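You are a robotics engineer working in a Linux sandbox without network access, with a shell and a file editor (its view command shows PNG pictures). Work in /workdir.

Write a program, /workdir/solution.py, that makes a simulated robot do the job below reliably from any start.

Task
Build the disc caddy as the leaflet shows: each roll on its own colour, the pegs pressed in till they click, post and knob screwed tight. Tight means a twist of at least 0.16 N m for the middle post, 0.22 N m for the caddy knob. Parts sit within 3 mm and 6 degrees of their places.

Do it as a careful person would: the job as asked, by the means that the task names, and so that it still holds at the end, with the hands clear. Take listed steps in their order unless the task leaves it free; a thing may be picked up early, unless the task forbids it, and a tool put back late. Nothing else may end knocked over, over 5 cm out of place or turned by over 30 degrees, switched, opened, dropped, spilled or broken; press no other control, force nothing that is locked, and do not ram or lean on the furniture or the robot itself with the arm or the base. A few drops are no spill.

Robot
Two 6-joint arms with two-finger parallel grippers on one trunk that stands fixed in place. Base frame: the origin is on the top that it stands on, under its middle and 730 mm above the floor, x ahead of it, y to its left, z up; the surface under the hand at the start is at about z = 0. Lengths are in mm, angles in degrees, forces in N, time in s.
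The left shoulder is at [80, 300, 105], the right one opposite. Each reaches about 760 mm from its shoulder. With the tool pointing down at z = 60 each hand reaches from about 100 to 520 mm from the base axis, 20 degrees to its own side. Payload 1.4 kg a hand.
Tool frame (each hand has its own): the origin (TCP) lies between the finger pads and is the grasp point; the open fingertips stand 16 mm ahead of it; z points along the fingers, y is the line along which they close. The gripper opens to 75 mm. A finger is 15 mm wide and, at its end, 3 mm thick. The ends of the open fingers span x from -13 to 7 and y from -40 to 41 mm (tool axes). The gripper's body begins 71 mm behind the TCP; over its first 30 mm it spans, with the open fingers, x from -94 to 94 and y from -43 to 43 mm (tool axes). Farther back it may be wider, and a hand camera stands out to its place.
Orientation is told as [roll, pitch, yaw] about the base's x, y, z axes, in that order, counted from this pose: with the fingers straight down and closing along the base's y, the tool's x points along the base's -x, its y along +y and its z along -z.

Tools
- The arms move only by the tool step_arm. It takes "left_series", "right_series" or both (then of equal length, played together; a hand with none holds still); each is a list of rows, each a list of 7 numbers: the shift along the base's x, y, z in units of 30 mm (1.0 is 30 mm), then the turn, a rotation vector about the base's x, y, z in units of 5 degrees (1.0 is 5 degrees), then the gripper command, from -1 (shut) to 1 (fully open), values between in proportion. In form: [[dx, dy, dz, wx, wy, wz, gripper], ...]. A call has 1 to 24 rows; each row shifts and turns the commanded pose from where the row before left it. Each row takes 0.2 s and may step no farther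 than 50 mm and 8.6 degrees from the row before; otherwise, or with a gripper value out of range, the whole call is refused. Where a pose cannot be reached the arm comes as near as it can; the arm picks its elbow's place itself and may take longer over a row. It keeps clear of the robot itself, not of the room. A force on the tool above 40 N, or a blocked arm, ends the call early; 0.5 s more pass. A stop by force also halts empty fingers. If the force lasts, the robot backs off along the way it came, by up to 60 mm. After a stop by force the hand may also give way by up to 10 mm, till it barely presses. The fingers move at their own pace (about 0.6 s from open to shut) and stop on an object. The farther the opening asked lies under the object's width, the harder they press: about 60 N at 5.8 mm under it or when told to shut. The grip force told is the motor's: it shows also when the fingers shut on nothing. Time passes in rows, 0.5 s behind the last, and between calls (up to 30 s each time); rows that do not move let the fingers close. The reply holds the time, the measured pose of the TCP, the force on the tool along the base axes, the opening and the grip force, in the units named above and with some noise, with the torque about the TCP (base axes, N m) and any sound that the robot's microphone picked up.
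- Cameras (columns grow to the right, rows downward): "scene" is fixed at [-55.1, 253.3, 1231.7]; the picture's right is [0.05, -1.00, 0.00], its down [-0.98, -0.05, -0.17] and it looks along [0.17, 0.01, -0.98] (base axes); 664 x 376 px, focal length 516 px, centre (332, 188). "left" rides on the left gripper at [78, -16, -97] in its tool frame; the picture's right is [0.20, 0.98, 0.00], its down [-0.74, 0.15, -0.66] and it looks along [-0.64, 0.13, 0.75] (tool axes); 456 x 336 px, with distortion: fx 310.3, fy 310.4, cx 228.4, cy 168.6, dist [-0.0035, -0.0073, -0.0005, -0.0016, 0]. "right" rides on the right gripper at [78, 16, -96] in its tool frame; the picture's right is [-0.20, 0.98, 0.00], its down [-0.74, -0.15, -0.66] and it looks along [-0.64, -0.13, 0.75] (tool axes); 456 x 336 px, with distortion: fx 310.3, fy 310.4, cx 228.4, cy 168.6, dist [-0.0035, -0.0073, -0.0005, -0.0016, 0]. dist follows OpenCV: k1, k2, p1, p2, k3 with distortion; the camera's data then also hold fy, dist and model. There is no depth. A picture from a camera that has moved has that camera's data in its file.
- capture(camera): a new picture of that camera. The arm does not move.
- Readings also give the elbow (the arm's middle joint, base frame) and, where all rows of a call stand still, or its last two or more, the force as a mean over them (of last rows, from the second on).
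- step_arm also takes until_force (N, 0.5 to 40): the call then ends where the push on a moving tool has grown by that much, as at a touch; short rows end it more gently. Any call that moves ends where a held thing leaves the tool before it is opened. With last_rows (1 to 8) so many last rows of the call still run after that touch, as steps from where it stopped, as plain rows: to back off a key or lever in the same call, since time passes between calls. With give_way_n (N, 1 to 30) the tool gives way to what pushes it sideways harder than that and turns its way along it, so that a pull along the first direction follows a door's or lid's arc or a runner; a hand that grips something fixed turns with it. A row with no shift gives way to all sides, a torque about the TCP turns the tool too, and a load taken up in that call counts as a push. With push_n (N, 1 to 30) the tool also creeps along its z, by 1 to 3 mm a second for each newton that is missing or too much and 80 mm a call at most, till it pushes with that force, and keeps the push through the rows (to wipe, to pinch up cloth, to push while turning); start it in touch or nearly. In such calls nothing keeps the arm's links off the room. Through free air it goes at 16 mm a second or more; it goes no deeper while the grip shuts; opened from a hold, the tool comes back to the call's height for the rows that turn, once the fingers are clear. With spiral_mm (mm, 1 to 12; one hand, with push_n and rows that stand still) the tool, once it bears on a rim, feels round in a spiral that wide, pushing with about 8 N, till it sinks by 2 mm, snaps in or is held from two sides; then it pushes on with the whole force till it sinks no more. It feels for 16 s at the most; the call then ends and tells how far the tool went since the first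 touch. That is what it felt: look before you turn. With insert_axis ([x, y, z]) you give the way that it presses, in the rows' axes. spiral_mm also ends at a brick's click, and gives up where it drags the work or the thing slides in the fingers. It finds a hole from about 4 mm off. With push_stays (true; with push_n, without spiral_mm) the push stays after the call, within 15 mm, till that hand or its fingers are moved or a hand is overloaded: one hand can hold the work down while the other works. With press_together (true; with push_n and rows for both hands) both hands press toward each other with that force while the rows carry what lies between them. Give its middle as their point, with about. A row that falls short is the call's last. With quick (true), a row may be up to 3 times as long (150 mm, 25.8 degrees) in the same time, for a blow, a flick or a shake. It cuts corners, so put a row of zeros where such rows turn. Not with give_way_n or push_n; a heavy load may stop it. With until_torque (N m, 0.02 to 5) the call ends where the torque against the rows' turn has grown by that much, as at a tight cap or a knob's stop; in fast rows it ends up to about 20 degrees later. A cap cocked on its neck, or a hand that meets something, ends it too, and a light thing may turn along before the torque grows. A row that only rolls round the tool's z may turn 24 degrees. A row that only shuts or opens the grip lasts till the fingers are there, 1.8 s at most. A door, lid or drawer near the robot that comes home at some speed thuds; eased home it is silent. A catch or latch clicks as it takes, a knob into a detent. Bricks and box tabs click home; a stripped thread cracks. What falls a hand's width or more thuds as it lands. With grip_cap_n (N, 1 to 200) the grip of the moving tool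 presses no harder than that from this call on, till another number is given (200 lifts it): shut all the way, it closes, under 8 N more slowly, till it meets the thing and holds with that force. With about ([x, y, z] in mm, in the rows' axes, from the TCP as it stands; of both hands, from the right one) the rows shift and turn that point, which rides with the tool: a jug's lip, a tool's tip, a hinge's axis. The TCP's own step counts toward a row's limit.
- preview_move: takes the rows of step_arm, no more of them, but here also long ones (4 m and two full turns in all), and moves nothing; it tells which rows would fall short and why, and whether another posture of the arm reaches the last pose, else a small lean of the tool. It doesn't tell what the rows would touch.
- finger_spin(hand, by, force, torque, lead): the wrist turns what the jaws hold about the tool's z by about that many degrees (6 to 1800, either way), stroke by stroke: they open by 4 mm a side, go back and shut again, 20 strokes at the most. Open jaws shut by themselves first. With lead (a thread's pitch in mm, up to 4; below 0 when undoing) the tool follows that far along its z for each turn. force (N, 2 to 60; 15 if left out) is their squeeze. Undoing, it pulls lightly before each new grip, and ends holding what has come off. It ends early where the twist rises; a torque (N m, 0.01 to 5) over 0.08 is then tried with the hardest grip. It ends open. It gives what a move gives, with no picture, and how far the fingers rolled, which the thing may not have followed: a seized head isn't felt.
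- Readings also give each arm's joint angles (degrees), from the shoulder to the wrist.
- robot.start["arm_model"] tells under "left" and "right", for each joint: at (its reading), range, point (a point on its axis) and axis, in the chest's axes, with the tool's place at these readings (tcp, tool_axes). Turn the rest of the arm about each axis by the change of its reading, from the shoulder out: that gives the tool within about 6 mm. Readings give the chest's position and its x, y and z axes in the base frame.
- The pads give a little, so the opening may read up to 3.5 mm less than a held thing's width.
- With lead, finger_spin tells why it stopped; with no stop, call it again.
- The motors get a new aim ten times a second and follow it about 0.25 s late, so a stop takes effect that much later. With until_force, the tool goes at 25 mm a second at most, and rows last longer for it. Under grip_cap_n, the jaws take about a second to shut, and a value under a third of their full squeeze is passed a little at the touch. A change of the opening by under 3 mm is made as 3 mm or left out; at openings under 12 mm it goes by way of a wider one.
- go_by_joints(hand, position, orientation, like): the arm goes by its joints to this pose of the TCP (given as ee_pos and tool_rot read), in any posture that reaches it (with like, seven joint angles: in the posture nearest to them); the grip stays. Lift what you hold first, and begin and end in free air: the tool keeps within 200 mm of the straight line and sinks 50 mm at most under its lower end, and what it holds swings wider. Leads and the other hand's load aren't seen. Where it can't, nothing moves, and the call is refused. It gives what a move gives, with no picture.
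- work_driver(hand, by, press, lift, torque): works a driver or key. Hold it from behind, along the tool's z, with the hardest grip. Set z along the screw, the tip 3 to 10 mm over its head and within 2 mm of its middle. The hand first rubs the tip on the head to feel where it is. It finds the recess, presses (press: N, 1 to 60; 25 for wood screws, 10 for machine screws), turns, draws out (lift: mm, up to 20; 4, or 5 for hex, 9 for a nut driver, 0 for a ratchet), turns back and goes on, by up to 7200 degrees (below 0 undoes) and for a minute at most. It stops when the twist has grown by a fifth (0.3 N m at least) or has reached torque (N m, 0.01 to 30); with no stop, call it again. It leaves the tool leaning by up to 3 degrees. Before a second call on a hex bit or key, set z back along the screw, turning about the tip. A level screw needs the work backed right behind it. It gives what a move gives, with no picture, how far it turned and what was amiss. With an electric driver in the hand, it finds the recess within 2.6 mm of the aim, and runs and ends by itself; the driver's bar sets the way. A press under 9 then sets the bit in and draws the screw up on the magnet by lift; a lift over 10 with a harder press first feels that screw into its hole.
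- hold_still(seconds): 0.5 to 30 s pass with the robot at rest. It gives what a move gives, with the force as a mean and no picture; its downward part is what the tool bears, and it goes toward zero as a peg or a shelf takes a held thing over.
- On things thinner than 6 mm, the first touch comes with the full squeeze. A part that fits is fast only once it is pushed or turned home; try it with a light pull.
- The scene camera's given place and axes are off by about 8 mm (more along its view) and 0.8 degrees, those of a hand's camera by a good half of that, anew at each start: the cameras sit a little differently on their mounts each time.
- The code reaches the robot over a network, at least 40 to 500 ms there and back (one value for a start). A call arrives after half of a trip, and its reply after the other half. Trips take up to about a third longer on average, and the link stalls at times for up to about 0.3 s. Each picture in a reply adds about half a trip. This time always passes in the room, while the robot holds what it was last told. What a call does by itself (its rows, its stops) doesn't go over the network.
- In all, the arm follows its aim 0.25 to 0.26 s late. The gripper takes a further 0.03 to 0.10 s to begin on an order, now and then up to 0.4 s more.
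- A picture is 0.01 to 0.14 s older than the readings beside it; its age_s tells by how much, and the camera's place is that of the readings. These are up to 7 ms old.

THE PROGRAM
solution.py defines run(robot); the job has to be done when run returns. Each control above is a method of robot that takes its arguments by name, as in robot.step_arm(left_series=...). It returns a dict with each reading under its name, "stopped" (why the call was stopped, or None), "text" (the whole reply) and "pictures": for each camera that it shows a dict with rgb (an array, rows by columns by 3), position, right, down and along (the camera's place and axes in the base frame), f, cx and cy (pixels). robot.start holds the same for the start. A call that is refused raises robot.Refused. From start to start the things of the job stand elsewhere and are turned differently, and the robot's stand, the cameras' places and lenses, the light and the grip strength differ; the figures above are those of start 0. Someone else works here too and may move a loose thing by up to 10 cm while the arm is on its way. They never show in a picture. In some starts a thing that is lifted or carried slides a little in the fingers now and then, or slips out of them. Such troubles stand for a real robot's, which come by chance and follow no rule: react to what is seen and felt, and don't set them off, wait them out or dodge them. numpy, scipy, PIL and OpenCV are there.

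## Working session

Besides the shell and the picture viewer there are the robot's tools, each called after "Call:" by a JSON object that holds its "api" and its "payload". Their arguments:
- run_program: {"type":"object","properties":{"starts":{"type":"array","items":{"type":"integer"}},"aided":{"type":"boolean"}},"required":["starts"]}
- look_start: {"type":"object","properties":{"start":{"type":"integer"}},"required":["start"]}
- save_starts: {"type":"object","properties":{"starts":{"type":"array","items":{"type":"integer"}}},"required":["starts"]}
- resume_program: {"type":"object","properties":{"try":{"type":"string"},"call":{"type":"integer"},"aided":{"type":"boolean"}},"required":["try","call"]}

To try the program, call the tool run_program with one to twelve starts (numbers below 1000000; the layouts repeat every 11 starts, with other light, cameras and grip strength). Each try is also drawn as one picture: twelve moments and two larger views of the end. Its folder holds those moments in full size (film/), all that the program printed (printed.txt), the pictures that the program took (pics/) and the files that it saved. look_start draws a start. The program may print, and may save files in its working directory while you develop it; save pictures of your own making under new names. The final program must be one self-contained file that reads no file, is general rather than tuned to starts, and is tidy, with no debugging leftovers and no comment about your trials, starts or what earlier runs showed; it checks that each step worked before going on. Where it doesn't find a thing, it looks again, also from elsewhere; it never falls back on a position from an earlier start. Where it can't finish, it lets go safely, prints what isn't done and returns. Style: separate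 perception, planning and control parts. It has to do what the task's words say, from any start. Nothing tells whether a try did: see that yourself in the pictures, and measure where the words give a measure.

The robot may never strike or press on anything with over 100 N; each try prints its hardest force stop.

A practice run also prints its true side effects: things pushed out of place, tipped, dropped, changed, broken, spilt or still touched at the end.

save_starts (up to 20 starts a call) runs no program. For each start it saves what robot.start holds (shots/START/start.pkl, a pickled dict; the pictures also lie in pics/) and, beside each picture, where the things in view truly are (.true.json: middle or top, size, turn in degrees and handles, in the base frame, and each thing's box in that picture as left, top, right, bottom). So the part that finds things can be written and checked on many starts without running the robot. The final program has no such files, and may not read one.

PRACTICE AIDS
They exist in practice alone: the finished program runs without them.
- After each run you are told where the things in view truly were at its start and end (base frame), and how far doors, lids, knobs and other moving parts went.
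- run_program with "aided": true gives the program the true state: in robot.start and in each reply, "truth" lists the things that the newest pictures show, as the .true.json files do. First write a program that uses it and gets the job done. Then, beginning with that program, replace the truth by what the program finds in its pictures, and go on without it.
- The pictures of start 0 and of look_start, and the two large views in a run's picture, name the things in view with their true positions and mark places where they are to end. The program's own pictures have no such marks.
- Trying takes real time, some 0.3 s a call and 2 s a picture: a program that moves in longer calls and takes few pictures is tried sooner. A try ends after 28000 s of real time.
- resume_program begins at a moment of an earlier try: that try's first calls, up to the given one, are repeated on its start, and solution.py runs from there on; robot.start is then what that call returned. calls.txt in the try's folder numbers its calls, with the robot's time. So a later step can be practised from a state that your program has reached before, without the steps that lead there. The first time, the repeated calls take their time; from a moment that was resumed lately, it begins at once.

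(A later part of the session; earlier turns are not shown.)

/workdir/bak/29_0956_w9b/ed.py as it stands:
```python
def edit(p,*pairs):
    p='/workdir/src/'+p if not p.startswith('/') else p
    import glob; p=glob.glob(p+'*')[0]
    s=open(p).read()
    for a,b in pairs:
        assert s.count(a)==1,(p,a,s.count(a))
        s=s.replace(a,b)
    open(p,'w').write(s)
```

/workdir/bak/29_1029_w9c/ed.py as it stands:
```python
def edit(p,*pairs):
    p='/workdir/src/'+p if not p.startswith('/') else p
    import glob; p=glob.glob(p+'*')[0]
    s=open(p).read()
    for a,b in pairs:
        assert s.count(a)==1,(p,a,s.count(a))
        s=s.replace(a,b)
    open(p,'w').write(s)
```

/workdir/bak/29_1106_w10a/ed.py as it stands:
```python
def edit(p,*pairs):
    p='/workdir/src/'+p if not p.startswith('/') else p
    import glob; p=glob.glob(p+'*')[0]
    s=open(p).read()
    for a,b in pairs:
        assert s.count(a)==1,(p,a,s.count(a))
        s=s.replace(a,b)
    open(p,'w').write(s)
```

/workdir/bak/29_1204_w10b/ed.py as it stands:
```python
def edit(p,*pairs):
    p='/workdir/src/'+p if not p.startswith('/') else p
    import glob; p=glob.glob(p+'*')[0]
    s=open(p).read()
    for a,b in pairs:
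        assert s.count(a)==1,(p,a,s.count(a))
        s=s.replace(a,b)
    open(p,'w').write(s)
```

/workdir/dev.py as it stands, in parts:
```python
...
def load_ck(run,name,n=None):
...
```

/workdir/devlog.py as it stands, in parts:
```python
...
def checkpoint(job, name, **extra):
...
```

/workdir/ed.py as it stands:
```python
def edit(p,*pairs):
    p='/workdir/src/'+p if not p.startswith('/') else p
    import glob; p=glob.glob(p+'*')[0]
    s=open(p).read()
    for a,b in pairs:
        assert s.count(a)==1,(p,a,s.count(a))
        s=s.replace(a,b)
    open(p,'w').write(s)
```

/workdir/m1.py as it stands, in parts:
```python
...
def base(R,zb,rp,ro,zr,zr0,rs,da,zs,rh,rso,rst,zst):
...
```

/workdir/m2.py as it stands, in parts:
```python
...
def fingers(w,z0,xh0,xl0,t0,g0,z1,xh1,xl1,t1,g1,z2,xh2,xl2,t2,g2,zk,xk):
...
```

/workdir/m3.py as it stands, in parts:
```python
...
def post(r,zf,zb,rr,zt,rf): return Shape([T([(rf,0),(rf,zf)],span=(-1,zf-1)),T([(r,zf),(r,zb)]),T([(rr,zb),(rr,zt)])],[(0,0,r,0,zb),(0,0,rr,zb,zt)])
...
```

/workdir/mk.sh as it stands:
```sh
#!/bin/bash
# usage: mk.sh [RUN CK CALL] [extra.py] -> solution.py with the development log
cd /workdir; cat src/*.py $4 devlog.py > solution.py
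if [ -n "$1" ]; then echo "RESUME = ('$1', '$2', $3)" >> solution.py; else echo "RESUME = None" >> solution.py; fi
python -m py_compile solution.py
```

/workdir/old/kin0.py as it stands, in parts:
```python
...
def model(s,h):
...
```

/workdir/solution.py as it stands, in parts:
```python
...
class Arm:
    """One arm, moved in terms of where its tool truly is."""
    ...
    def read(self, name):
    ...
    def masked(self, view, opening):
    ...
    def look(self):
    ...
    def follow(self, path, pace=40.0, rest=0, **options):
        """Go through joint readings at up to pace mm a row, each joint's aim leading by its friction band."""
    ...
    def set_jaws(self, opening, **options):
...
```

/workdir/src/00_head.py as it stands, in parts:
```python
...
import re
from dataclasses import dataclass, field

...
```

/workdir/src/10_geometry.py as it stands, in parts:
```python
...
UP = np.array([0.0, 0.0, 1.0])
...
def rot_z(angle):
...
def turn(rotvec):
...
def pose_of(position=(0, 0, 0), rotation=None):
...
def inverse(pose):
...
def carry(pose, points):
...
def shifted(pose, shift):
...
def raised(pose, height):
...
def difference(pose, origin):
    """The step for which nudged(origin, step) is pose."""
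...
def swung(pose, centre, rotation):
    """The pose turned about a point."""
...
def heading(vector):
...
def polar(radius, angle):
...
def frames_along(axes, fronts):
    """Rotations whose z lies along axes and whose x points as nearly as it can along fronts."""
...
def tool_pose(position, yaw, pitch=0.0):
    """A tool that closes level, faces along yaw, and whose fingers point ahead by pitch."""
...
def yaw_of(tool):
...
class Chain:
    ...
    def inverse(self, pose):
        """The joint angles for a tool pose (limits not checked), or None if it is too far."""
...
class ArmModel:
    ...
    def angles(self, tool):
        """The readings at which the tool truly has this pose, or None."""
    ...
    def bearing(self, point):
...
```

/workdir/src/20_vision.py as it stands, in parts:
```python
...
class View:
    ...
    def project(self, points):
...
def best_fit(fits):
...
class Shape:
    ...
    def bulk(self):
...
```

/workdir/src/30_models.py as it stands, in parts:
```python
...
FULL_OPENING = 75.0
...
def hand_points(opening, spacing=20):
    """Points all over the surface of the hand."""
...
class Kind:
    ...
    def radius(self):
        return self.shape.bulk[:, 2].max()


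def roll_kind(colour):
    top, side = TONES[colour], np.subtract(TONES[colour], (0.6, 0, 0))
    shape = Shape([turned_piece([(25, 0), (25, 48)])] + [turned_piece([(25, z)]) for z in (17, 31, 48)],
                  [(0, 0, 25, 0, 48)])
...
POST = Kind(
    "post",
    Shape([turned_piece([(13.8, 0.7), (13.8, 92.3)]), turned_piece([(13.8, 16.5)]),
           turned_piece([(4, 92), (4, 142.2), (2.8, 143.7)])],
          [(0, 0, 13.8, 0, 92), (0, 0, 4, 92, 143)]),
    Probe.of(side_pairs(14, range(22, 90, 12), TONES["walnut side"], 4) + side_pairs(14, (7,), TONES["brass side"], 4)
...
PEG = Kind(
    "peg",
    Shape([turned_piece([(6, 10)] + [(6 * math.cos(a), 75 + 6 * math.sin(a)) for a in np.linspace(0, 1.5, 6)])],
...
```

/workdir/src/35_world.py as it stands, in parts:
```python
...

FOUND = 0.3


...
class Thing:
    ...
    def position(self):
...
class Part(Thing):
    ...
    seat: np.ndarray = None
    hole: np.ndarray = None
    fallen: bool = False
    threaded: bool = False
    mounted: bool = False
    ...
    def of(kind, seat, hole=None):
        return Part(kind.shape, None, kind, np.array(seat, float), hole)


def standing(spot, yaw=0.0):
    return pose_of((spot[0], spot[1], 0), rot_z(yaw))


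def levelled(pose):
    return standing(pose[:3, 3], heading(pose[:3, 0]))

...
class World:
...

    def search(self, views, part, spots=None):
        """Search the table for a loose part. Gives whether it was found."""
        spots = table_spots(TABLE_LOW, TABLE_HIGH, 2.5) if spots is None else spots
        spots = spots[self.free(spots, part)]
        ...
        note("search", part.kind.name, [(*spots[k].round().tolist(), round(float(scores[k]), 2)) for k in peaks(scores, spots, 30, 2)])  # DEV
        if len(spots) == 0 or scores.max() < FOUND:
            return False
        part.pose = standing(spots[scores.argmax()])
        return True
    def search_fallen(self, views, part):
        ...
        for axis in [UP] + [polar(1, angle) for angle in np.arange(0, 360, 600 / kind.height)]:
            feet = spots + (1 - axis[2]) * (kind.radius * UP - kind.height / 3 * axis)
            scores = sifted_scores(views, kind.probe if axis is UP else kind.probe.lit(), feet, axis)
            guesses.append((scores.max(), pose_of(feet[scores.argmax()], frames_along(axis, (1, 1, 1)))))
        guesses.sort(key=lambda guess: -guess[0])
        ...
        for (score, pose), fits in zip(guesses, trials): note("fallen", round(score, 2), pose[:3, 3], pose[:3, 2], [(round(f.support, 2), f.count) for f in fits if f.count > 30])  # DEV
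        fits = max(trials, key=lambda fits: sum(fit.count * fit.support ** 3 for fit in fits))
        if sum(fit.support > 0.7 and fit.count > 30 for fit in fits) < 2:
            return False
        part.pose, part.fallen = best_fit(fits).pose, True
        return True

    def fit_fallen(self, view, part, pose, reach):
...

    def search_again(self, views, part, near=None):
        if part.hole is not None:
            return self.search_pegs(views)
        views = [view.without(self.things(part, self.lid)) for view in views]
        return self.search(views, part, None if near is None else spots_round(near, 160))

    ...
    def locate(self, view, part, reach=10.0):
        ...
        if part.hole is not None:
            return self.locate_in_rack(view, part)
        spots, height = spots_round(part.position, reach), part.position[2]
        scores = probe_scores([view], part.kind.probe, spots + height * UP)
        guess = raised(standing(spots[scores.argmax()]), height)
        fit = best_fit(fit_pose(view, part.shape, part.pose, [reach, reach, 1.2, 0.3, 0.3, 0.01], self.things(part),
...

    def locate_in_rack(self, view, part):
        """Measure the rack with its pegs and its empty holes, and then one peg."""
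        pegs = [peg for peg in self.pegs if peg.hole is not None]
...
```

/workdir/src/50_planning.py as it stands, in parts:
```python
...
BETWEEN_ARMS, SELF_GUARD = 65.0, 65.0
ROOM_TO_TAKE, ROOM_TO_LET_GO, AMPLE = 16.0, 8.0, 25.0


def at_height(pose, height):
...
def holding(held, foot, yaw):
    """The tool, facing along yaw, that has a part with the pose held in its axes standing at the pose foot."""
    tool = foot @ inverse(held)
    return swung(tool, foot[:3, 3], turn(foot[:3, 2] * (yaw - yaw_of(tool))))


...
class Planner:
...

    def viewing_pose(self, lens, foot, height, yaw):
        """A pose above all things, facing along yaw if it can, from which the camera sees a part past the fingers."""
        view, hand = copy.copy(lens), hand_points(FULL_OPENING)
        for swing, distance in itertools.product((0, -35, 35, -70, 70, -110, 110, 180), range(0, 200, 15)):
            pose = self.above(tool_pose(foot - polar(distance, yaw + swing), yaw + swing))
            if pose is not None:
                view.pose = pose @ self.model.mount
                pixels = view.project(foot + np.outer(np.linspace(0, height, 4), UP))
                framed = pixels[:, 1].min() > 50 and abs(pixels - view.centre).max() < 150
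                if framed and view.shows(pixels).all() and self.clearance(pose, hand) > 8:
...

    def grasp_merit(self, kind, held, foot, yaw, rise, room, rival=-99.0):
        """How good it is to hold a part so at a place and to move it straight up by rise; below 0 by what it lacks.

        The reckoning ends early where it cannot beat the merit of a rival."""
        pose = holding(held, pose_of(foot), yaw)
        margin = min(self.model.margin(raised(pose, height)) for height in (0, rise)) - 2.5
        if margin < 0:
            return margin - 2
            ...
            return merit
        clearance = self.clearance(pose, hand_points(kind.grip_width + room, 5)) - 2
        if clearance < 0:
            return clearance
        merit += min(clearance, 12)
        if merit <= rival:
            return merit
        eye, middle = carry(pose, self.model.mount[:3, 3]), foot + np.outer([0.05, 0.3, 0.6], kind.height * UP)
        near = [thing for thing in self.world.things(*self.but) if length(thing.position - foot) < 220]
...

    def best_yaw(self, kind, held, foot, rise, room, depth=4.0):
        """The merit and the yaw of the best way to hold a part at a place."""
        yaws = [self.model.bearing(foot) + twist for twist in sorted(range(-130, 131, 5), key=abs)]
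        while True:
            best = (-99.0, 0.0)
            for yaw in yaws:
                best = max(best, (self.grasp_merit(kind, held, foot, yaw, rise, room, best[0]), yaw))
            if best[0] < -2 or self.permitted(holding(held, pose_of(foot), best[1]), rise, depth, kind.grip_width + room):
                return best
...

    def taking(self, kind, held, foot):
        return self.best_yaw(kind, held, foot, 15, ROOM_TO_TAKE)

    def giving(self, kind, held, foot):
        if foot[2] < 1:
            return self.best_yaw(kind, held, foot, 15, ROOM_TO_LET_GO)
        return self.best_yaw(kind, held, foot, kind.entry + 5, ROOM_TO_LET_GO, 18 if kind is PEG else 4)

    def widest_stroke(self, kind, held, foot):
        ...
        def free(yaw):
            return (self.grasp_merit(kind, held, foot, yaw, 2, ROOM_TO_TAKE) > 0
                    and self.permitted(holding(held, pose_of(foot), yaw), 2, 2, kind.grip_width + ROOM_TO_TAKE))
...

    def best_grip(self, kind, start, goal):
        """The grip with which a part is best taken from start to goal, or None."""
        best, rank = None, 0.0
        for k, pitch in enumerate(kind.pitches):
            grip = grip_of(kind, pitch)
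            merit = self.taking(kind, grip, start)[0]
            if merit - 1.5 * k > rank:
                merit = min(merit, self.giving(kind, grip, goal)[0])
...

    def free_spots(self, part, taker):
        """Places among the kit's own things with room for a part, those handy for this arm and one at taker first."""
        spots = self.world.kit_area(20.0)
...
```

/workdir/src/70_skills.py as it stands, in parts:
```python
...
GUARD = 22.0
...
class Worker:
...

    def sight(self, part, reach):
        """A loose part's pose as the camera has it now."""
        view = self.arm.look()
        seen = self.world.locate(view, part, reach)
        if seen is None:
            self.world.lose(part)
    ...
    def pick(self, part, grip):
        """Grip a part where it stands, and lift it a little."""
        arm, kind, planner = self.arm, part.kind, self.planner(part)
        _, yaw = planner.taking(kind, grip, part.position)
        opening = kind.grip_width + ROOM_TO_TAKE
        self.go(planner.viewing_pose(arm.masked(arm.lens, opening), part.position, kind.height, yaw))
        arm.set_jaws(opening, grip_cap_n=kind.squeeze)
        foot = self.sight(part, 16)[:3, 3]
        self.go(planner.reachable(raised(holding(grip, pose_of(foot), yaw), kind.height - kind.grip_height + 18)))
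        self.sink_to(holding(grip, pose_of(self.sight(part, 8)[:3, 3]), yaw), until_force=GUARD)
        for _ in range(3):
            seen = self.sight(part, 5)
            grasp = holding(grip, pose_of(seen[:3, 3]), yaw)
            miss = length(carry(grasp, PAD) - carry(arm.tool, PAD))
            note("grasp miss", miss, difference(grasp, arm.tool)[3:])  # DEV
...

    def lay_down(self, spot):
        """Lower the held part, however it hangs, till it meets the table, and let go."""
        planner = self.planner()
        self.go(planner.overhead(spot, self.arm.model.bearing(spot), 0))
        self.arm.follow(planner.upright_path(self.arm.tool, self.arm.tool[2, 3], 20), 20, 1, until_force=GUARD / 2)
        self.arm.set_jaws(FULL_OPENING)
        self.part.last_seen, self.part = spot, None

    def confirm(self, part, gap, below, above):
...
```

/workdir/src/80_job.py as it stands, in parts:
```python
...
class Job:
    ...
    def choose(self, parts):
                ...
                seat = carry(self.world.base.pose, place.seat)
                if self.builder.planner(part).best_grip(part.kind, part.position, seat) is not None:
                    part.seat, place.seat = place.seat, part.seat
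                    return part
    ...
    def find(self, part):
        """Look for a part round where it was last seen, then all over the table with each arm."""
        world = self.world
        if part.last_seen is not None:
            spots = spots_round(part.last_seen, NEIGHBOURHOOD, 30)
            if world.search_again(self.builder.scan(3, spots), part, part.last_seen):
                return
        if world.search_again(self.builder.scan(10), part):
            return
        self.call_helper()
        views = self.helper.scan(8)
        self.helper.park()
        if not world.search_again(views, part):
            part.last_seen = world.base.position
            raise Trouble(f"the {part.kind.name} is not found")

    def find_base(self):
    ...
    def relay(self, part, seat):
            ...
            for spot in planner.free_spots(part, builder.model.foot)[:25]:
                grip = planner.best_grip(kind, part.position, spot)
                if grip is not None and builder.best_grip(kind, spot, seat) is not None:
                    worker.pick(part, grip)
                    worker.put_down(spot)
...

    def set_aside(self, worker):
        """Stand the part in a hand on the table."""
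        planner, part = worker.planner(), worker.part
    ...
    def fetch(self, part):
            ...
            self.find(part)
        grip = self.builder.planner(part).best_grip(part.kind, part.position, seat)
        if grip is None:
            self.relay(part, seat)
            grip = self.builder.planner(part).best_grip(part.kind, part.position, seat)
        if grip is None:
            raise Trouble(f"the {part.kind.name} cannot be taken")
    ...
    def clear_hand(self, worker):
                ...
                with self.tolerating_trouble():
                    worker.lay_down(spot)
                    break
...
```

```bash
cd /workdir && python - <<'P'
from ed import edit
edit('35',
('FOUND = 0.3\n','FOUND, SURE = 0.3, 0.45\n'),
('''    hole: np.ndarray = None
    fallen: bool = False
''','''    hole: np.ndarray = None
'''),
('''        return Part(kind.shape, None, kind, np.array(seat, float), hole)
''','''        return Part(kind.shape, None, kind, np.array(seat, float), hole)

    @property
    def lying(self):
        return self.pose[2, 2] < 0.7
'''),
('''    def search(self, views, part, spots=None):
        """Search the table for a loose part. Gives whether it was found."""
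''','''    def search(self, views, part, least=FOUND, spots=None):
        """Search the table for a loose part that stands upright. Gives whether it was found."""
'''),
('scores.max() < FOUND:\n            return False\n        part.pose = standing(spots','scores.max() < least:\n            return False\n        part.pose = standing(spots'),
('''        fits = max(trials, key=lambda fits: sum(fit.count * fit.support ** 3 for fit in fits))
        if sum(fit.support > 0.7 and fit.count > 30 for fit in fits) < 2:
            return False
        part.pose, part.fallen = best_fit(fits).pose, True
        return True
''','''        evidence = [sum(fit.count for fit in fits if fit.support > 0.8) for fits in trials]
        if max(evidence) < 90:
            return False
        part.pose = best_fit(trials[np.argmax(evidence)]).pose
        if not part.lying:
            part.pose = pose_of(part.position)
        return True
'''),
('''    def search_again(self, views, part, near=None):
''','''    def search_again(self, views, part, least, near=None):
'''),
('return self.search(views, part, None if near','return self.search(views, part, least, None if near'),
('''            return self.locate_in_rack(view, part)
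''','''            return self.locate_in_rack(view, part)
        if part.lying:
            return self.locate_lying(view, part, reach)
'''),
('''    def locate_in_rack(self, view, part):
''','''    def locate_lying(self, view, part, reach):
        aside = np.cross(part.pose[:3, 2], UP)
        fit = best_fit(self.fit_fallen(view, part, shifted(part.pose, reach * k * aside), reach) for k in (0, -0.7, 0.7))
        note("lying", part.kind.name, difference(fit.pose, part.pose), round(fit.support, 2), fit.count)  # DEV
        if fit.support < 0.55:
            return None
        part.pose = fit.pose
        return fit.pose

    def locate_in_rack(self, view, part):
'''),
)
edit('50',
('''ROOM_TO_TAKE, ROOM_TO_LET_GO, AMPLE = 16.0, 8.0, 25.0
''','''ROOM_TO_TAKE, ROOM_TO_LET_GO, AMPLE = 16.0, 8.0, 25.0
RIGHTING_PITCHES = (70, 60, -50, -60, 50, -43, -70, 78)
'''),
('''    """The tool, facing along yaw, that has a part with the pose held in its axes standing at the pose foot."""
    tool = foot @ inverse(held)
    return swung(tool, foot[:3, 3], turn(foot[:3, 2] * (yaw - yaw_of(tool))))
''','''    """The tool, facing as nearly as it can along yaw, that has a part at the pose foot and at held in its own axes."""
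    across = foot[:3, :3].T @ polar(1, yaw + 90)
    return foot @ pose_of(rotation=rot_z(heading(across) - heading(held[1]))) @ inverse(held)
'''),
('''    def viewing_pose(self, lens, foot, height, yaw):
        """A pose above all things, facing along yaw if it can, from which the camera sees a part past the fingers."""
        view, hand = copy.copy(lens), hand_points(FULL_OPENING)
        for swing, distance in itertools.product((0, -35, 35, -70, 70, -110, 110, 180), range(0, 200, 15)):
            pose = self.above(tool_pose(foot - polar(distance, yaw + swing), yaw + swing))
            if pose is not None:
                view.pose = pose @ self.model.mount
                pixels = view.project(foot + np.outer(np.linspace(0, height, 4), UP))
''','''    def viewing_pose(self, lens, part, yaw):
        """A pose above all things, facing along yaw if it can, from which the camera sees a part past the fingers."""
        view, hand = copy.copy(lens), hand_points(FULL_OPENING)
        for swing, distance in itertools.product((0, -35, 35, -70, 70, -110, 110, 180), range(0, 200, 15)):
            pose = self.above(tool_pose(part.position - polar(distance, yaw + swing), yaw + swing))
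            if pose is not None:
                view.pose = pose @ self.model.mount
                pixels = view.project(carry(part.pose, np.outer(np.linspace(0, part.kind.height, 4), UP)))
'''),
('''    def grasp_merit(self, kind, held, foot, yaw, rise, room, rival=-99.0):
''','''    def grasp_merit(self, kind, held, place, yaw, rise, room, rival=-99.0):
'''),
('''        pose = holding(held, pose_of(foot), yaw)
        margin = min(self.model.margin(raised(pose, height)) for height in (0, rise)) - 2.5
''','''        pose, foot, hand = holding(held, place, yaw), place[:3, 3], hand_points(kind.grip_width + room, 5)
        margin = min(self.model.margin(raised(pose, height)) for height in (0, rise)) - 2.5
'''),
('''        clearance = self.clearance(pose, hand_points(kind.grip_width + room, 5)) - 2
        if clearance < 0:
            return clearance
''','''        clearance, over_table = self.clearance(pose, hand) - 2, carry(pose, hand)[:, 2].min() - 3
        if min(clearance, over_table) < 0:
            return min(clearance, over_table)
'''),
('''middle = carry(pose, self.model.mount[:3, 3]), foot + np.outer([0.05, 0.3, 0.6], kind.height * UP)''',
 '''middle = carry(pose, self.model.mount[:3, 3]), carry(place, np.outer([0.05, 0.3, 0.6], kind.height * UP))'''),
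('''    def best_yaw(self, kind, held, foot, rise, room, depth=4.0):
        """The merit and the yaw of the best way to hold a part at a place."""
        yaws = [self.model.bearing(foot) + twist''','''    def best_yaw(self, kind, held, place, rise, room, depth=4.0):
        """The merit and the yaw of the best way to hold a part at a place."""
        yaws = [self.model.bearing(place[:3, 3]) + twist'''),
('self.grasp_merit(kind, held, foot, yaw, rise, room, best[0])','self.grasp_merit(kind, held, place, yaw, rise, room, best[0])'),
('self.permitted(holding(held, pose_of(foot), best[1]), rise','self.permitted(holding(held, place, best[1]), rise'),
('''    def taking(self, kind, held, foot):
        return self.best_yaw(kind, held, foot, 15, ROOM_TO_TAKE)
''','''    def taking(self, part, held):
        return self.best_yaw(part.kind, held, part.pose, 15, ROOM_TO_TAKE)
'''),
('return self.best_yaw(kind, held, foot, 15, ROOM_TO_LET_GO)','return self.best_yaw(kind, held, pose_of(foot), 15, ROOM_TO_LET_GO)'),
('return self.best_yaw(kind, held, foot, kind.entry + 5','return self.best_yaw(kind, held, pose_of(foot), kind.entry + 5'),
('self.grasp_merit(kind, held, foot, yaw, 2, ROOM_TO_TAKE)','self.grasp_merit(kind, held, pose_of(foot), yaw, 2, ROOM_TO_TAKE)'),
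('''    def best_grip(self, kind, start, goal):
        """The grip with which a part is best taken from start to goal, or None."""
        best, rank = None, 0.0
        for k, pitch in enumerate(kind.pitches):
            grip = grip_of(kind, pitch)
            merit = self.taking(kind, grip, start)[0]
''','''    def best_grip(self, part, goal):
        """The grip with which a part is best taken and stood upright at goal, or None."""
        kind, best, rank = part.kind, None, 0.0
        for k, pitch in enumerate(RIGHTING_PITCHES if part.lying else kind.pitches):
            grip = grip_of(kind, pitch)
            merit = self.taking(part, grip)[0]
'''),
)
edit('70',
('''    def sight(self, part, reach):
        """A loose part's pose as the camera has it now."""
        view = self.arm.look()
        seen = self.world.locate(view, part, reach)
''','''    def sight(self, part, reach):
        """A loose part's pose as the camera has it now."""
        seen = self.world.locate(self.arm.look(), part, reach)
'''),
('''        """Grip a part where it stands, and lift it a little."""
        arm, kind, planner = self.arm, part.kind, self.planner(part)
        _, yaw = planner.taking(kind, grip, part.position)
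        opening = kind.grip_width + ROOM_TO_TAKE
        self.go(planner.viewing_pose(arm.masked(arm.lens, opening), part.position, kind.height, yaw))
        arm.set_jaws(opening, grip_cap_n=kind.squeeze)
        foot = self.sight(part, 16)[:3, 3]
        self.go(planner.reachable(raised(holding(grip, pose_of(foot), yaw), kind.height - kind.grip_height + 18)))
        self.sink_to(holding(grip, pose_of(self.sight(part, 8)[:3, 3]), yaw), until_force=GUARD)
        for _ in range(3):
            seen = self.sight(part, 5)
            grasp = holding(grip, pose_of(seen[:3, 3]), yaw)
''','''        """Grip a loose part, and lift it a little."""
        def grasp_at(pose):
            return holding(grip, pose_of(pose[:3, 3], part.pose[:3, :3]), yaw)

        arm, kind, planner = self.arm, part.kind, self.planner(part)
        _, yaw = planner.taking(part, grip)
        opening = kind.grip_width + ROOM_TO_TAKE
        self.go(planner.viewing_pose(arm.masked(arm.lens, opening), part, yaw))
        arm.set_jaws(opening, grip_cap_n=kind.squeeze)
        over_pads = kind.radius if part.lying else kind.height - kind.grip_height
        self.go(planner.reachable(raised(grasp_at(self.sight(part, 16)), over_pads + 18)))
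        self.sink_to(grasp_at(self.sight(part, 8)), until_force=GUARD)
        for _ in range(3):
            seen = self.sight(part, 5)
            grasp = grasp_at(seen)
'''),
)
edit('80',
('best_grip(part.kind, part.position, seat) is not None:\n                    part.seat','best_grip(part, seat) is not None:\n                    part.seat'),
('''        """Look for a part round where it was last seen, then all over the table with each arm."""
        world = self.world
        if part.last_seen is not None:
            spots = spots_round(part.last_seen, NEIGHBOURHOOD, 30)
            if world.search_again(self.builder.scan(3, spots), part, part.last_seen):
                return
        if world.search_again(self.builder.scan(10), part):
            return
        self.call_helper()
        views = self.helper.scan(8)
        self.helper.park()
        if not world.search_again(views, part):
''','''        """Look for a part round where it was last seen, then all over the table with each arm."""
        world, views = self.world, []
        if part.last_seen is not None:
            views = self.builder.scan(3, spots_round(part.last_seen, NEIGHBOURHOOD, 30))
            if world.search_again(views, part, SURE, part.last_seen):
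                return
        views += self.builder.scan(10)
        if (world.search_again(views, part, SURE) or part.kind is not PEG and world.search_fallen(views, part)
                or world.search_again(views, part, FOUND)):
            return
        self.call_helper()
        views = self.helper.scan(8)
        self.helper.park()
        if not world.search_again(views, part, FOUND):
'''),
('''                grip = planner.best_grip(kind, part.position, spot)
                if grip is not None and builder.best_grip(kind, spot, seat) is not None:
''','''                grip = planner.best_grip(part, spot)
                if grip is not None and builder.best_grip(replace(part, pose=pose_of(spot)), seat) is not None:
'''),
('''        grip = self.builder.planner(part).best_grip(part.kind, part.position, seat)
        if grip is None:
            self.relay(part, seat)
            grip = self.builder.planner(part).best_grip(part.kind, part.position, seat)
''','''        grip = None if part.lying else self.builder.planner(part).best_grip(part, seat)
        if grip is None:
            self.relay(part, seat)
            grip = self.builder.planner(part).best_grip(part, seat)
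'''),
)
edit('00',('dataclass, field','dataclass, field, replace'))
P
grep -n "best_grip\|taking(\|viewing_pose" fake.py synth.py | head; (time python fake.py 0) 2>&1 | tail -8 | cut -c1-200
```

```text
0 t 908 calls 442 pv 74 cpu 41 {'joint': (1.6, 'pink roll', 90), 'hand': (7.9, 'collar', 388), 'load': (8.1, 'peg', 342)}

real	0m42.391s
user	0m40.473s
sys	0m0.076s
```

```bash
cd /workdir && sed -i 's/carry(pose, hand)\[:, 2\].min() - 3/carry(pose, hand)[:, 2].min() - 1.5/' src/50_planning.py && cat > f_stop.py <<'P'
def _build(job):
    for step in job.world.steps[:2]:
        while parts := [part for part in step if not part.mounted]:
            part = job.choose(parts)
            note("=====", part.kind.name)
            job.persist(job.mount, part)
            checkpoint(job, str(sum(part.mounted for part in job.world.parts)))
Job.build = _build
P
./mk.sh 049_start3 dropped 148 f_stop.py; tail -3 runs/049_start3/calls.txt | cut -c1-150; grep CHECKP runs/049_*/notes.txt
```

```text
147 225.1 s capture
148 225.3 s capture
149 227.7 s step_arm
runs/049_start10/notes.txt:[159 p46 t267] CHECKPOINT dropped call 159
runs/049_start3/notes.txt:[148 p46 t225] CHECKPOINT dropped call 148
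runs/049_start6/notes.txt:[165 p48 t249] CHECKPOINT dropped call 165
```

Call:
{"api": "resume_program", "payload": {"try": "049_start3", "call": 148}}

```text
start 3: the program ran to its end; ended at 369 s after 53 calls; force stops 0; side effects: none; picture: runs/052_start3/film.png
truly, at the start (base frame, mm): caddy base middle [297.0, 276.0, 18.0], turned -91.0 degrees; disc roll middle [321.0, 17.0, 24.0], turned 86.0 degrees; disc roll middle [115.0, 109.0, 24.0], turned 126.0 degrees; disc roll middle [290.0, 112.0, 24.0], turned 83.0 degrees; disc roll middle [209.0, 62.0, 24.0], turned 102.0 degrees; disc roll middle [372.0, 121.0, 24.0], turned 73.0 degrees; caddy lid middle [401.0, 532.0, 13.0], turned 95.0 degrees; brass collar middle [393.0, 35.0, 8.0], turned 101.0 degrees; guide peg middle [146.0, 588.0, 48.0], turned 95.0 degrees; guide peg middle [149.0, 548.0, 48.0], turned 95.0 degrees; guide peg middle [153.0, 508.0, 48.0], turned 95.0 degrees; guide peg middle [156.0, 468.0, 48.0], turned 95.0 degrees; guide peg middle [160.0, 429.0, 48.0], turned 95.0 degrees; guide peg middle [194.0, 592.0, 48.0], turned 95.0 degrees; guide peg middle [197.0, 552.0, 48.0], turned 95.0 degrees; guide peg middle [201.0, 512.0, 48.0], turned 95.0 degrees
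truly, at the end (base frame, mm): caddy base middle [297.0, 276.0, 18.0], turned -91.0 degrees; disc roll middle [348.0, 75.0, 24.0], turned 84.0 degrees; disc roll middle [115.0, 109.0, 24.0], turned 126.0 degrees; disc roll middle [290.0, 112.0, 24.0], turned 83.0 degrees; disc roll middle [209.0, 62.0, 24.0], turned 102.0 degrees; disc roll middle [447.0, 98.0, 25.0], turned -20.0 degrees; caddy lid middle [401.0, 532.0, 13.0], turned 95.0 degrees; brass collar middle [465.0, 167.0, 8.0], turned -74.0 degrees; guide peg middle [146.0, 588.0, 48.0], turned 95.0 degrees; guide peg middle [255.0, 385.0, 6.0], turned -53.0 degrees; guide peg middle [153.0, 508.0, 48.0], turned 95.0 degrees; guide peg middle [156.0, 468.0, 48.0], turned 95.0 degrees; guide peg middle [160.0, 429.0, 48.0], turned 95.0 degrees; guide peg middle [194.0, 592.0, 48.0], turned 95.0 degrees; guide peg middle [197.0, 552.0, 48.0], turned 95.0 degrees; guide peg middle [201.0, 512.0, 48.0], turned 95.0 degrees
Trouble: the post is out of reach
Trouble: the post is out of reach
Trouble: the post is out of reach
Trouble: the post is out of reach
Trouble: the post is out of reach
Trouble: the post is out of reach
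Trouble: the post is out of reach
Trouble: the post is out of reach
Trouble: giving up after too many attempts at one step
Not done: post, green roll, blue roll, pink roll, white roll, yellow roll, peg, peg, peg, peg, peg, peg, peg, peg, peg, peg, lid, collar, knob
```

```bash
cd /workdir && grep -v "fallen\|grip" runs/052_start3/notes.txt | head -20 | cut -c1-200; cat > t86.py <<'P'
exec(open('/workdir/dev.py').read())
job=load_ck('049_start3','dropped'); W=job.world; w=job.builder
Arm.allows=lambda s,*a: True
axis=polar(1,41); W.post.pose=pose_of(np.array([352.35,172.68,13.8]),frames_along(axis,(1,1,1))); part=W.post
pl=w.planner(part)
print(w.arm.model.foot, [(t.kind.name if hasattr(t,'kind') else '',t.position.round()) for t in W.things() if getattr(t,'kind',None) is not PEG])
for p in (40,50,60,70,78,85,-43,-50,-60,-70):
    g=grip_of(POST,p); out=[]
    for yaw in (41,221):
        pose=holding(g,part.pose,yaw); hand=hand_points(44,5)
        out.append((pl.model.angles(pose) if pl.model.angles(pose) is None else pl.model.angles(pose).round().tolist(),round(pl.clearance(pose,hand)),round(carry(pose,hand)[:,2].min())))
    print(p,pl.taking(part,g),out)
for spot in pl.free_spots(part,pl.model.foot)[:6]:
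    print(spot,[(p,round(pl.giving(POST,grip_of(POST,p),spot)[0])) for p in (50,60,70,78,-50,-60,-70)])
P
python t86.py
```

```text
[148 p0 t0] ===== post
[155 p3 t235] search post [(373.0, 190.0, 0.0, 0.22), (190.0, 393.0, 0.0, 0.21)]
[179 p13 t275] search post [(275.0, -68.0, 0.0, 0.26), (242.0, -428.0, 0.0, 0.17)]
[198 p21 t327] calibrated right 8 [ 0.29 -0.19 -0.92 -2.2   2.71 -3.64  0.05  0.05  0.32  0.15  0.04  0.18] [313.09 269.12  -0.06] [1.64 1.1  0.67 0.52 4.46 0.9  0.99 1.14]
[198 p21 t327] TROUBLE the post is out of reach
[200 p21 t334] TROUBLE the post is out of reach
[200 p21 t334] TROUBLE the post is out of reach
[200 p21 t334] TROUBLE the post is out of reach
[200 p21 t334] TROUBLE the post is out of reach
[200 p21 t334] TROUBLE the post is out of reach
[200 p21 t334] TROUBLE the post is out of reach
[200 p21 t334] TROUBLE the post is out of reach
[200 p21 t334] TROUBLE giving up after too many attempts at one step
[201 p21 t369] real 163.88652634620667 cpu 98.996553229
[ 60. 300. 105.] [('', array([285., 273.,   0.])), ('', array([162., 509.,   0.])), ('green roll', array([198.,  55.,   0.])), ('white roll', array([102., 102.,   0.])), ('yellow roll', array([278., 105.,   0.])), ('post', array([352., 173.,  14.])), ('lid', array([392., 532.,   0.]))]
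40 (-28.985358103170597, 106.46661517319548) [([-4.0, 74.0, 37.0, 110.0, 64.0, 25.0], -92, -15), (None, -99, -150)]
50 (-15.166248019878097, 106.46661517319548) [([-2.0, 62.0, 52.0, 96.0, 68.0, 30.0], -66, 5), (None, -99, -154)]
60 (-3.7699871269425955, 106.46661517319548) [([-1.0, 52.0, 64.0, 84.0, 72.0, 35.0], -48, 7), (None, -99, -158)]
70 (-29.09574185049422, 106.46661517319548) [([2.0, 43.0, 75.0, 74.0, 78.0, 40.0], -27, 7), (None, -99, -175)]
78 (-11.44748364827415, -48.53338482680452) [([4.0, 37.0, 82.0, 67.0, 83.0, 43.0], -9, 7), (None, -99, -184)]
85 (-1.2579930595157975, 106.46661517319548) [([6.0, 32.0, 88.0, 61.0, 88.0, 45.0], 1, 7), ([6.0, 121.0, 35.0, 198.0, 87.0, 132.0], -102, -189)]
-43 (-35.62512063789964, -53.53338482680452) [(None, -99, -181), ([2.0, 50.0, 65.0, 100.0, 62.0, -149.0], -40, 4)]
-50 (-30.82366089524021, -83.53338482680452) [(None, -99, -191), ([3.0, 44.0, 72.0, 92.0, 65.0, -144.0], -31, 4)]
-60 (-24.384088204536766, -53.53338482680452) [(None, -99, -201), ([6.0, 36.0, 83.0, 80.0, 70.0, -138.0], -16, 5)]
-70 (-18.480717082842233, -53.53338482680452) [([10.0, 120.0, 41.0, 184.0, 76.0, -50.0], -88, -204), ([10.0, 28.0, 92.0, 70.0, 76.0, -132.0], -1, 5)]
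[180. -20.   0.] [(50, 42), (60, 41), (70, 40), (78, -6), (-50, 38), (-60, 27), (-70, -7)]
[360. 120.   0.] [(50, 43), (60, 41), (70, 34), (78, -6), (-50, 40), (-60, -1), (-70, -4)]
[280.  20.   0.] [(50, 43), (60, 43), (70, 43), (78, -6), (-50, 40), (-60, 37), (-70, 28)]
[380. 140.   0.] [(50, 43), (60, 40), (70, 26), (78, -6), (-50, 40), (-60, 0), (-70, -3)]
[220. -20.   0.] [(50, 41), (60, 41), (70, 38), (78, -6), (-50, 37), (-60, 34), (-70, -3)]
[360. 100.   0.] [(50, 43), (60, 41), (70, 35), (78, -5), (-50, 40), (-60, 35), (-70, 23)]
```

```bash
cd /workdir && cat > t87.py <<'P'
exec(open('/workdir/dev.py').read())
def note(*a): pass
Arm.allows=lambda s,*a: True
rng=np.random.default_rng(0); import collections
res=collections.defaultdict(list)
for run in sorted(glob.glob('runs/045_start*'))[:11]:
    run=run[5:]
    try: job=load_ck(run,'1')
    except Exception as e: print(run,e); continue
    W=job.world; w=job.builder; w.part=None
    for part in (W.rolls['blue'],W.post,W.knob):
        if part.pose is None: continue
        old=part.pose; was=part.mounted; part.mounted=False
        if part is W.post: W.post.pose=None
        spots=W.kit_area(10); kind=part.kind
        n=0
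        while n<4:
            s=spots[rng.integers(len(spots))]; axis=polar(1,rng.uniform(0,360))
            pts=s+np.outer(np.linspace(-.35,.6,6)*kind.height,axis)*(part is W.post)
            if W.ground(pts,kind.radius*1.2+2,part).max()>0: continue
            n+=1; part.pose=pose_of(s+kind.radius*UP-kind.height/3*axis,frames_along(axis,(1,1,1)))
            pl=w.planner(part); ok={p:pl.taking(part,grip_of(kind,p))[0]>0 for p in (*RIGHTING_PITCHES,90,-90)}
            fs=pl.free_spots(part,pl.model.foot)[:8]
            direct=any(ok[p] and any(pl.giving(kind,grip_of(kind,p),x)[0]>0 for x in fs) for p in RIGHTING_PITCHES)
            res[kind.name].append((direct,direct or any(ok.values())))
        part.pose=old; part.mounted=was
for k,v in res.items(): print(k,len(v),np.mean(v,0))
P
time python t87.py
```

```text
blue roll 44 [0.09 0.61]
post 44 [0.36 0.66]
knob 44 [0.11 0.61]
real	2m37.825s
user	2m32.427s
sys	0m0.820s
```

```bash
cd /workdir && python - <<'P'
from ed import edit
edit('35',
('''    @property
    def lying(self):
        return self.pose[2, 2] < 0.7
''','''    @property
    def lying(self):
        return is_lying(self.pose)
'''),
('''def levelled(pose):
''','''def is_lying(pose):
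    return pose[2, 2] < 0.7


def levelled(pose):
'''),
('''            feet = spots + (1 - axis[2]) * (kind.radius * UP - kind.height / 3 * axis)
''','''            feet = spots + kind.resting(axis)[:3, 3]
'''),
('''guesses.append((scores.max(), pose_of(feet[scores.argmax()], frames_along(axis, (1, 1, 1)))))''',
 '''guesses.append((scores.max(), shifted(kind.resting(axis), spots[scores.argmax()])))'''),
)
edit('30',('''        return self.shape.bulk[:, 2].max()
''','''        return self.shape.bulk[:, 2].max()

    def resting(self, axis):
        """Its pose on the table at the origin, standing or else lying along a level axis."""
        return pose_of((1 - axis[2]) * (self.radius * UP - self.height / 3 * axis), frames_along(axis, (1, 1, 1)))
'''))
edit('50',
('''        while True:
            best = (-99.0, 0.0)
''','''        yaws = [yaw for yaw in yaws if abs(polar(1, yaw + 90) @ place[:3, 2]) < 0.05]
        while True:
            best = (-99.0, 0.0)
'''),
('''    def free_spots(self, part, taker):
''','''    def turning_round(self, part, spots):
        """How to lay a fallen part where it can be stood up: the grip, its new pose and the tool's. Or None."""
        kind = part.kind
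        grips = [grip_of(kind, pitch) for pitch in CARRYING_PITCHES]
        grips = [grip for grip in grips if self.taking(part, grip)[0] > 0]
        for spot, angle in itertools.product(spots, range(0, 360, 30)):
            laid = replace(part, pose=shifted(kind.resting(polar(1, angle)), spot))
            if not self.world.ground(laid.cylinders, kind.radius + 12, part).any():
                for grip in grips:
                    merit, yaw = self.taking(laid, grip)
                    if merit > 0 and self.best_grip(laid, spot) is not None:
                        return grip, laid.pose, holding(grip, raised(laid.pose, -2), yaw)
        return None

    def free_spots(self, part, taker):
'''),
('''RIGHTING_PITCHES = (70, 60, -50, -60, 50, -43, -70, 78)
''','''# Grips on a lying part, told by the pitch that the fingers would have if the part stood
RIGHTING_PITCHES, CARRYING_PITCHES = (70, 60, -50, -60, 50, -43, -70), (90, -90, 75, -75, 105, -105)
'''),
)
edit('70',
('''    def lay_down(self, spot):
        """Lower the held part, however it hangs, till it meets the table, and let go."""
        planner = self.planner()
        self.go(planner.overhead(spot, self.arm.model.bearing(spot), 0))
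        self.arm.follow(planner.upright_path(self.arm.tool, self.arm.tool[2, 3], 20), 20, 1, until_force=GUARD / 2)
        self.arm.set_jaws(FULL_OPENING)
        self.part.last_seen, self.part = spot, None
''','''    def lay_down(self, goal):
        """Lower the held part, however it hangs, toward a pose of the tool till it meets the table, and let go."""
        arm, planner = self.arm, self.planner()
        self.go(planner.gate(goal))
        arm.follow(planner.upright_path(goal, arm.tool[2, 3], goal[2, 3]), 20, 1, until_force=GUARD / 2)
        arm.set_jaws(arm.opening + ROOM_TO_TAKE)
        self.part.last_seen, self.part = self.carried.position, None
'''))
edit('80',
('''    def set_aside(self, worker):
''','''    def make_room(self, part):
        """If a fallen part cannot be stood up from where it lies, lay it in a better place."""
        planner = self.builder.planner(part)
        spots = planner.free_spots(part, planner.model.foot)[:25]
        plan = all(planner.best_grip(part, spot) is None for spot in spots) and planner.turning_round(part, spots)
        if plan:
            grip, pose, tool = plan
            self.builder.pick(part, grip)
            self.builder.lay_down(tool)
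            part.pose = pose

    def set_aside(self, worker):
'''),
('''        grip = None if part.lying else''','''        if part.lying:
            self.make_room(part)
        grip = None if part.lying else'''),
('worker.lay_down(spot)','worker.lay_down(tool_pose(spot + 20 * UP, worker.arm.model.bearing(spot)))'),
)
P
cat > t87.py <<'P'
exec(open('/workdir/dev.py').read())
def note(*a): pass
Arm.allows=lambda s,*a: True
rng=np.random.default_rng(0); import collections,time
res=collections.defaultdict(list)
for run in sorted(glob.glob('runs/045_start*'))[:11]:
    run=run[5:]
    job=load_ck(run,'1')
    W=job.world; w=job.builder; w.part=None
    for part in (W.rolls['blue'],W.post,W.knob):
        if part.pose is None: continue
        old=part.pose; was=part.mounted; part.mounted=False
        spots=W.kit_area(10); kind=part.kind
        n=0
        while n<2:
            s=spots[rng.integers(len(spots))]; axis=polar(1,rng.uniform(0,360))
            pts=s+np.outer(np.linspace(-.35,.6,6)*kind.height,axis)*(part is W.post)
            if W.ground(pts,kind.radius*1.2+2,part).max()>0: continue
            n+=1; part.pose=shifted(kind.resting(axis),s); t=time.time()
            pl=w.planner(part); fs=pl.free_spots(part,pl.model.foot)[:25]
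            direct=any(pl.best_grip(part,x) is not None for x in fs)
            res[kind.name].append((direct,direct or pl.turning_round(part,fs) is not None,any(pl.taking(part,grip_of(kind,p))[0]>0 for p in CARRYING_PITCHES),time.time()-t))
        part.pose=old; part.mounted=was
for k,v in res.items(): print(k,len(v),np.mean(v,0))
P
time python t87.py
```

```text
blue roll 22 [ 0.05  0.77  0.77 11.7 ]
post 22 [0.23 0.68 0.64 0.57]
knob 22 [0.09 0.77 0.77 4.46]
real	6m9.558s
user	6m6.054s
sys	0m1.082s
```

```bash
cd /workdir && ./mk.sh 049_start3 dropped 148 f_stop.py
```

```text
(no output)
```

Call:
{"api": "resume_program", "payload": {"try": "049_start3", "call": 148}}

```text
start 3: the program ran to its end; ended at 343 s after 53 calls; force stops 0; side effects: none; picture: runs/053_start3/film.png
truly, at the start (base frame, mm): caddy base middle [297.0, 276.0, 18.0], turned -91.0 degrees; disc roll middle [321.0, 17.0, 24.0], turned 86.0 degrees; disc roll middle [115.0, 109.0, 24.0], turned 126.0 degrees; disc roll middle [290.0, 112.0, 24.0], turned 83.0 degrees; disc roll middle [209.0, 62.0, 24.0], turned 102.0 degrees; disc roll middle [372.0, 121.0, 24.0], turned 73.0 degrees; caddy lid middle [401.0, 532.0, 13.0], turned 95.0 degrees; brass collar middle [393.0, 35.0, 8.0], turned 101.0 degrees; guide peg middle [146.0, 588.0, 48.0], turned 95.0 degrees; guide peg middle [149.0, 548.0, 48.0], turned 95.0 degrees; guide peg middle [153.0, 508.0, 48.0], turned 95.0 degrees; guide peg middle [156.0, 468.0, 48.0], turned 95.0 degrees; guide peg middle [160.0, 429.0, 48.0], turned 95.0 degrees; guide peg middle [194.0, 592.0, 48.0], turned 95.0 degrees; guide peg middle [197.0, 552.0, 48.0], turned 95.0 degrees; guide peg middle [201.0,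 512.0, 48.0], turned 95.0 degrees
truly, at the end (base frame, mm): caddy base middle [297.0, 276.0, 18.0], turned -91.0 degrees; disc roll middle [348.0, 75.0, 24.0], turned 84.0 degrees; disc roll middle [115.0, 109.0, 24.0], turned 126.0 degrees; disc roll middle [290.0, 112.0, 24.0], turned 83.0 degrees; disc roll middle [209.0, 62.0, 24.0], turned 102.0 degrees; disc roll middle [447.0, 98.0, 25.0], turned -20.0 degrees; caddy lid middle [401.0, 532.0, 13.0], turned 95.0 degrees; brass collar middle [465.0, 167.0, 8.0], turned -74.0 degrees; guide peg middle [146.0, 588.0, 48.0], turned 95.0 degrees; guide peg middle [255.0, 385.0, 6.0], turned -53.0 degrees; guide peg middle [153.0, 508.0, 48.0], turned 95.0 degrees; guide peg middle [156.0, 468.0, 48.0], turned 95.0 degrees; guide peg middle [160.0, 429.0, 48.0], turned 95.0 degrees; guide peg middle [194.0, 592.0, 48.0], turned 95.0 degrees; guide peg middle [197.0, 552.0, 48.0], turned 95.0 degrees; guide peg middle [201.0, 512.0, 48.0], turned 95.0 degrees
Trouble: the post is out of reach
Trouble: the post is out of reach
Trouble: the post is out of reach
Trouble: the post is out of reach
Trouble: the post is out of reach
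Trouble: the post is out of reach
Trouble: the post is out of reach
Trouble: the post is out of reach
Trouble: giving up after too many attempts at one step
Not done: post, green roll, blue roll, pink roll, white roll, yellow roll, peg, peg, peg, peg, peg, peg, peg, peg, peg, peg, lid, collar, knob
```

```bash
cd /workdir && grep "fallen" runs/053_start3/notes.txt | head -3 | cut -c1-200; cat > t86.py <<'P'
exec(open('/workdir/dev.py').read())
job=load_ck('049_start3','dropped'); W=job.world; w=job.builder
Arm.allows=lambda s,*a: True
axis=polar(1,41); W.post.pose=pose_of(np.array([352.35,172.68,13.8]),frames_along(axis,(1,1,1))); part=W.post
pl=w.planner(part)
print(W.room.leaflet_foot[(W.room.ys>100)&(W.room.ys<330)])
for p in (90,-90,75,-75,105,-105,120):
    g=grip_of(POST,p); m,yaw=pl.taking(part,g)
    pose=holding(g,part.pose,41 if p>0 else 221); hand=hand_points(44,5); P=carry(pose,hand)
    print(p,round(m),yaw,pl.model.angles(pose).round(),round(pl.clearance(pose,hand),1),W.room.clearance(P),[round(distance_from_cylinder(P,*c),1) for c in W.base.cylinders if distance_from_cylinder(P,*c)<15])
P
python t86.py
```

```text
[179 p13 t275] fallen 0.51 [348.9  169.23  13.8 ] [0.74 0.67 0.  ] [(0.89, 66), (0.91, 40), (0.98, 42), (0.89, 47), (0.85, 47), (0.77, 34)]
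[179 p13 t275] fallen 0.46 [358.23 166.72  13.8 ] [0.69 0.72 0.  ] [(0.92, 68), (0.91, 40), (0.98, 44), (0.85, 46), (0.89, 49), (0.61, 39)]
[179 p13 t275] fallen 0.46 [350.12 178.81  13.8 ] [0.79 0.61 0.  ] [(0.91, 68), (0.93, 40), (0.87, 46), (0.85, 47)]
[455. 460. 460. 460. 460. 460. 465. 465. 465. 470. 470. 470. 475. 475. 475. 475. 480. 480. 480. 480. 480. 485. 485. 485. 485. 490. 490. 490. 495. 495. 495. 500. 500.
 500. 500. 500. 505. 505. 505. 505. 510. 510. 510. 510. 590.]
90 -2 41.46661517319548 [ 7. 28. 92. 56. 91. 47.] 0.3 12.62716709829153 [np.float64(2.8), np.float64(10.8), np.float64(0.3)]
-90 -8 -138.5333848268045 [  18.   18.  107.   52.   91. -122.] -3.1 34.485966905881824 [np.float64(0.4), np.float64(4.5), np.float64(-3.1)]
75 -18 41.46661517319548 [ 3. 39. 79. 69. 81. 42.] -16.2 -7.670280959839655 [np.float64(3.9), np.float64(13.7), np.float64(1.8)]
-75 -16 -138.5333848268045 [  12.   25.   96.   65.   79. -129.] -2.0 5.841760693676534 [np.float64(1.5), np.float64(5.8), np.float64(-2.0)]
105 -4 41.46661517319548 [ 13.  19. 104.  45. 103.  52.] -1.7 32.23126058103209 [np.float64(1.9), np.float64(5.6), np.float64(-1.7)]
-105 -2 -138.5333848268045 [  25.   14.  117.   40.  105. -116.] -5.9 37.84159944823232 [np.float64(-1.7), np.float64(9.0), np.float64(2.4), np.float64(-5.9)]
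120 -5 41.46661517319548 [ 20.  13. 114.  34. 117.  56.] -3.2 37.832527528908656 [np.float64(0.2), np.float64(1.8), np.float64(-3.2)]
```

```bash
cd /workdir && python - <<'P'
from ed import edit
edit('50',('''        grips = [grip_of(kind, pitch) for pitch in CARRYING_PITCHES]
        grips = [grip for grip in grips if self.taking(part, grip)[0] > 0]
''','''        merits = {pitch: self.taking(part, grip_of(kind, pitch))[0] for pitch in CARRYING_PITCHES}
        least = max(min(max(merits.values()) - 1, 0), -4)
        grips = [grip_of(kind, pitch) for pitch, merit in merits.items() if merit > least]
'''))
P
./mk.sh 049_start3 dropped 148 f_stop.py
```

```text
(no output)
```

Call:
{"api": "resume_program", "payload": {"try": "049_start3", "call": 148}}

```text
start 3: the program ran to its end; ended at 913 s after 430 calls; force stops 1, the hardest at 40 N; side effects: none; picture: runs/054_start3/film.png
truly, at the start (base frame, mm): caddy base middle [297.0, 276.0, 18.0], turned -91.0 degrees; disc roll middle [321.0, 17.0, 24.0], turned 86.0 degrees; disc roll middle [115.0, 109.0, 24.0], turned 126.0 degrees; disc roll middle [290.0, 112.0, 24.0], turned 83.0 degrees; disc roll middle [209.0, 62.0, 24.0], turned 102.0 degrees; disc roll middle [372.0, 121.0, 24.0], turned 73.0 degrees; caddy lid middle [401.0, 532.0, 13.0], turned 95.0 degrees; brass collar middle [393.0, 35.0, 8.0], turned 101.0 degrees; guide peg middle [146.0, 588.0, 48.0], turned 95.0 degrees; guide peg middle [149.0, 548.0, 48.0], turned 95.0 degrees; guide peg middle [153.0, 508.0, 48.0], turned 95.0 degrees; guide peg middle [156.0, 468.0, 48.0], turned 95.0 degrees; guide peg middle [160.0, 429.0, 48.0], turned 95.0 degrees; guide peg middle [194.0, 592.0, 48.0], turned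 95.0 degrees; guide peg middle [197.0, 552.0, 48.0], turned 95.0 degrees; guide peg middle [201.0, 512.0, 48.0], turned 95.0 degrees
truly, at the end (base frame, mm): caddy base middle [297.0, 276.0, 18.0], turned -91.0 degrees; disc roll middle [348.0, 75.0, 24.0], turned 84.0 degrees; disc roll middle [278.0, 223.0, 46.0], turned 62.0 degrees; disc roll middle [342.0, 242.0, 46.0], turned 126.0 degrees; disc roll middle [345.0, 310.0, 46.0], turned -120.0 degrees; disc roll middle [447.0, 98.0, 25.0], turned -20.0 degrees; caddy lid middle [401.0, 532.0, 13.0], turned 95.0 degrees; brass collar middle [465.0, 167.0, 8.0], turned -74.0 degrees; guide peg middle [146.0, 588.0, 48.0], turned 95.0 degrees; guide peg middle [255.0, 385.0, 6.0], turned -53.0 degrees; guide peg middle [153.0, 508.0, 48.0], turned 95.0 degrees; guide peg middle [156.0, 468.0, 48.0], turned 95.0 degrees; guide peg middle [160.0, 429.0, 48.0], turned 95.0 degrees; guide peg middle [194.0, 592.0, 48.0], turned 95.0 degrees; guide peg middle [197.0, 552.0, 48.0], turned 95.0 degrees; guide peg middle [201.0, 512.0, 48.0], turned 95.0 degrees
Trouble: the fingers did not get the post
Trouble: the post is not where it was
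Trouble: the blue roll is out of reach
Trouble: the blue roll is out of reach
Trouble: the blue roll is out of reach
Trouble: the blue roll is out of reach
Trouble: the blue roll is out of reach
Trouble: the blue roll is out of reach
Trouble: the blue roll is out of reach
Trouble: the blue roll is out of reach
Trouble: giving up after too many attempts at one step
Not done: blue roll, pink roll, peg, peg, peg, peg, peg, peg, peg, peg, peg, peg, lid, collar, knob
```

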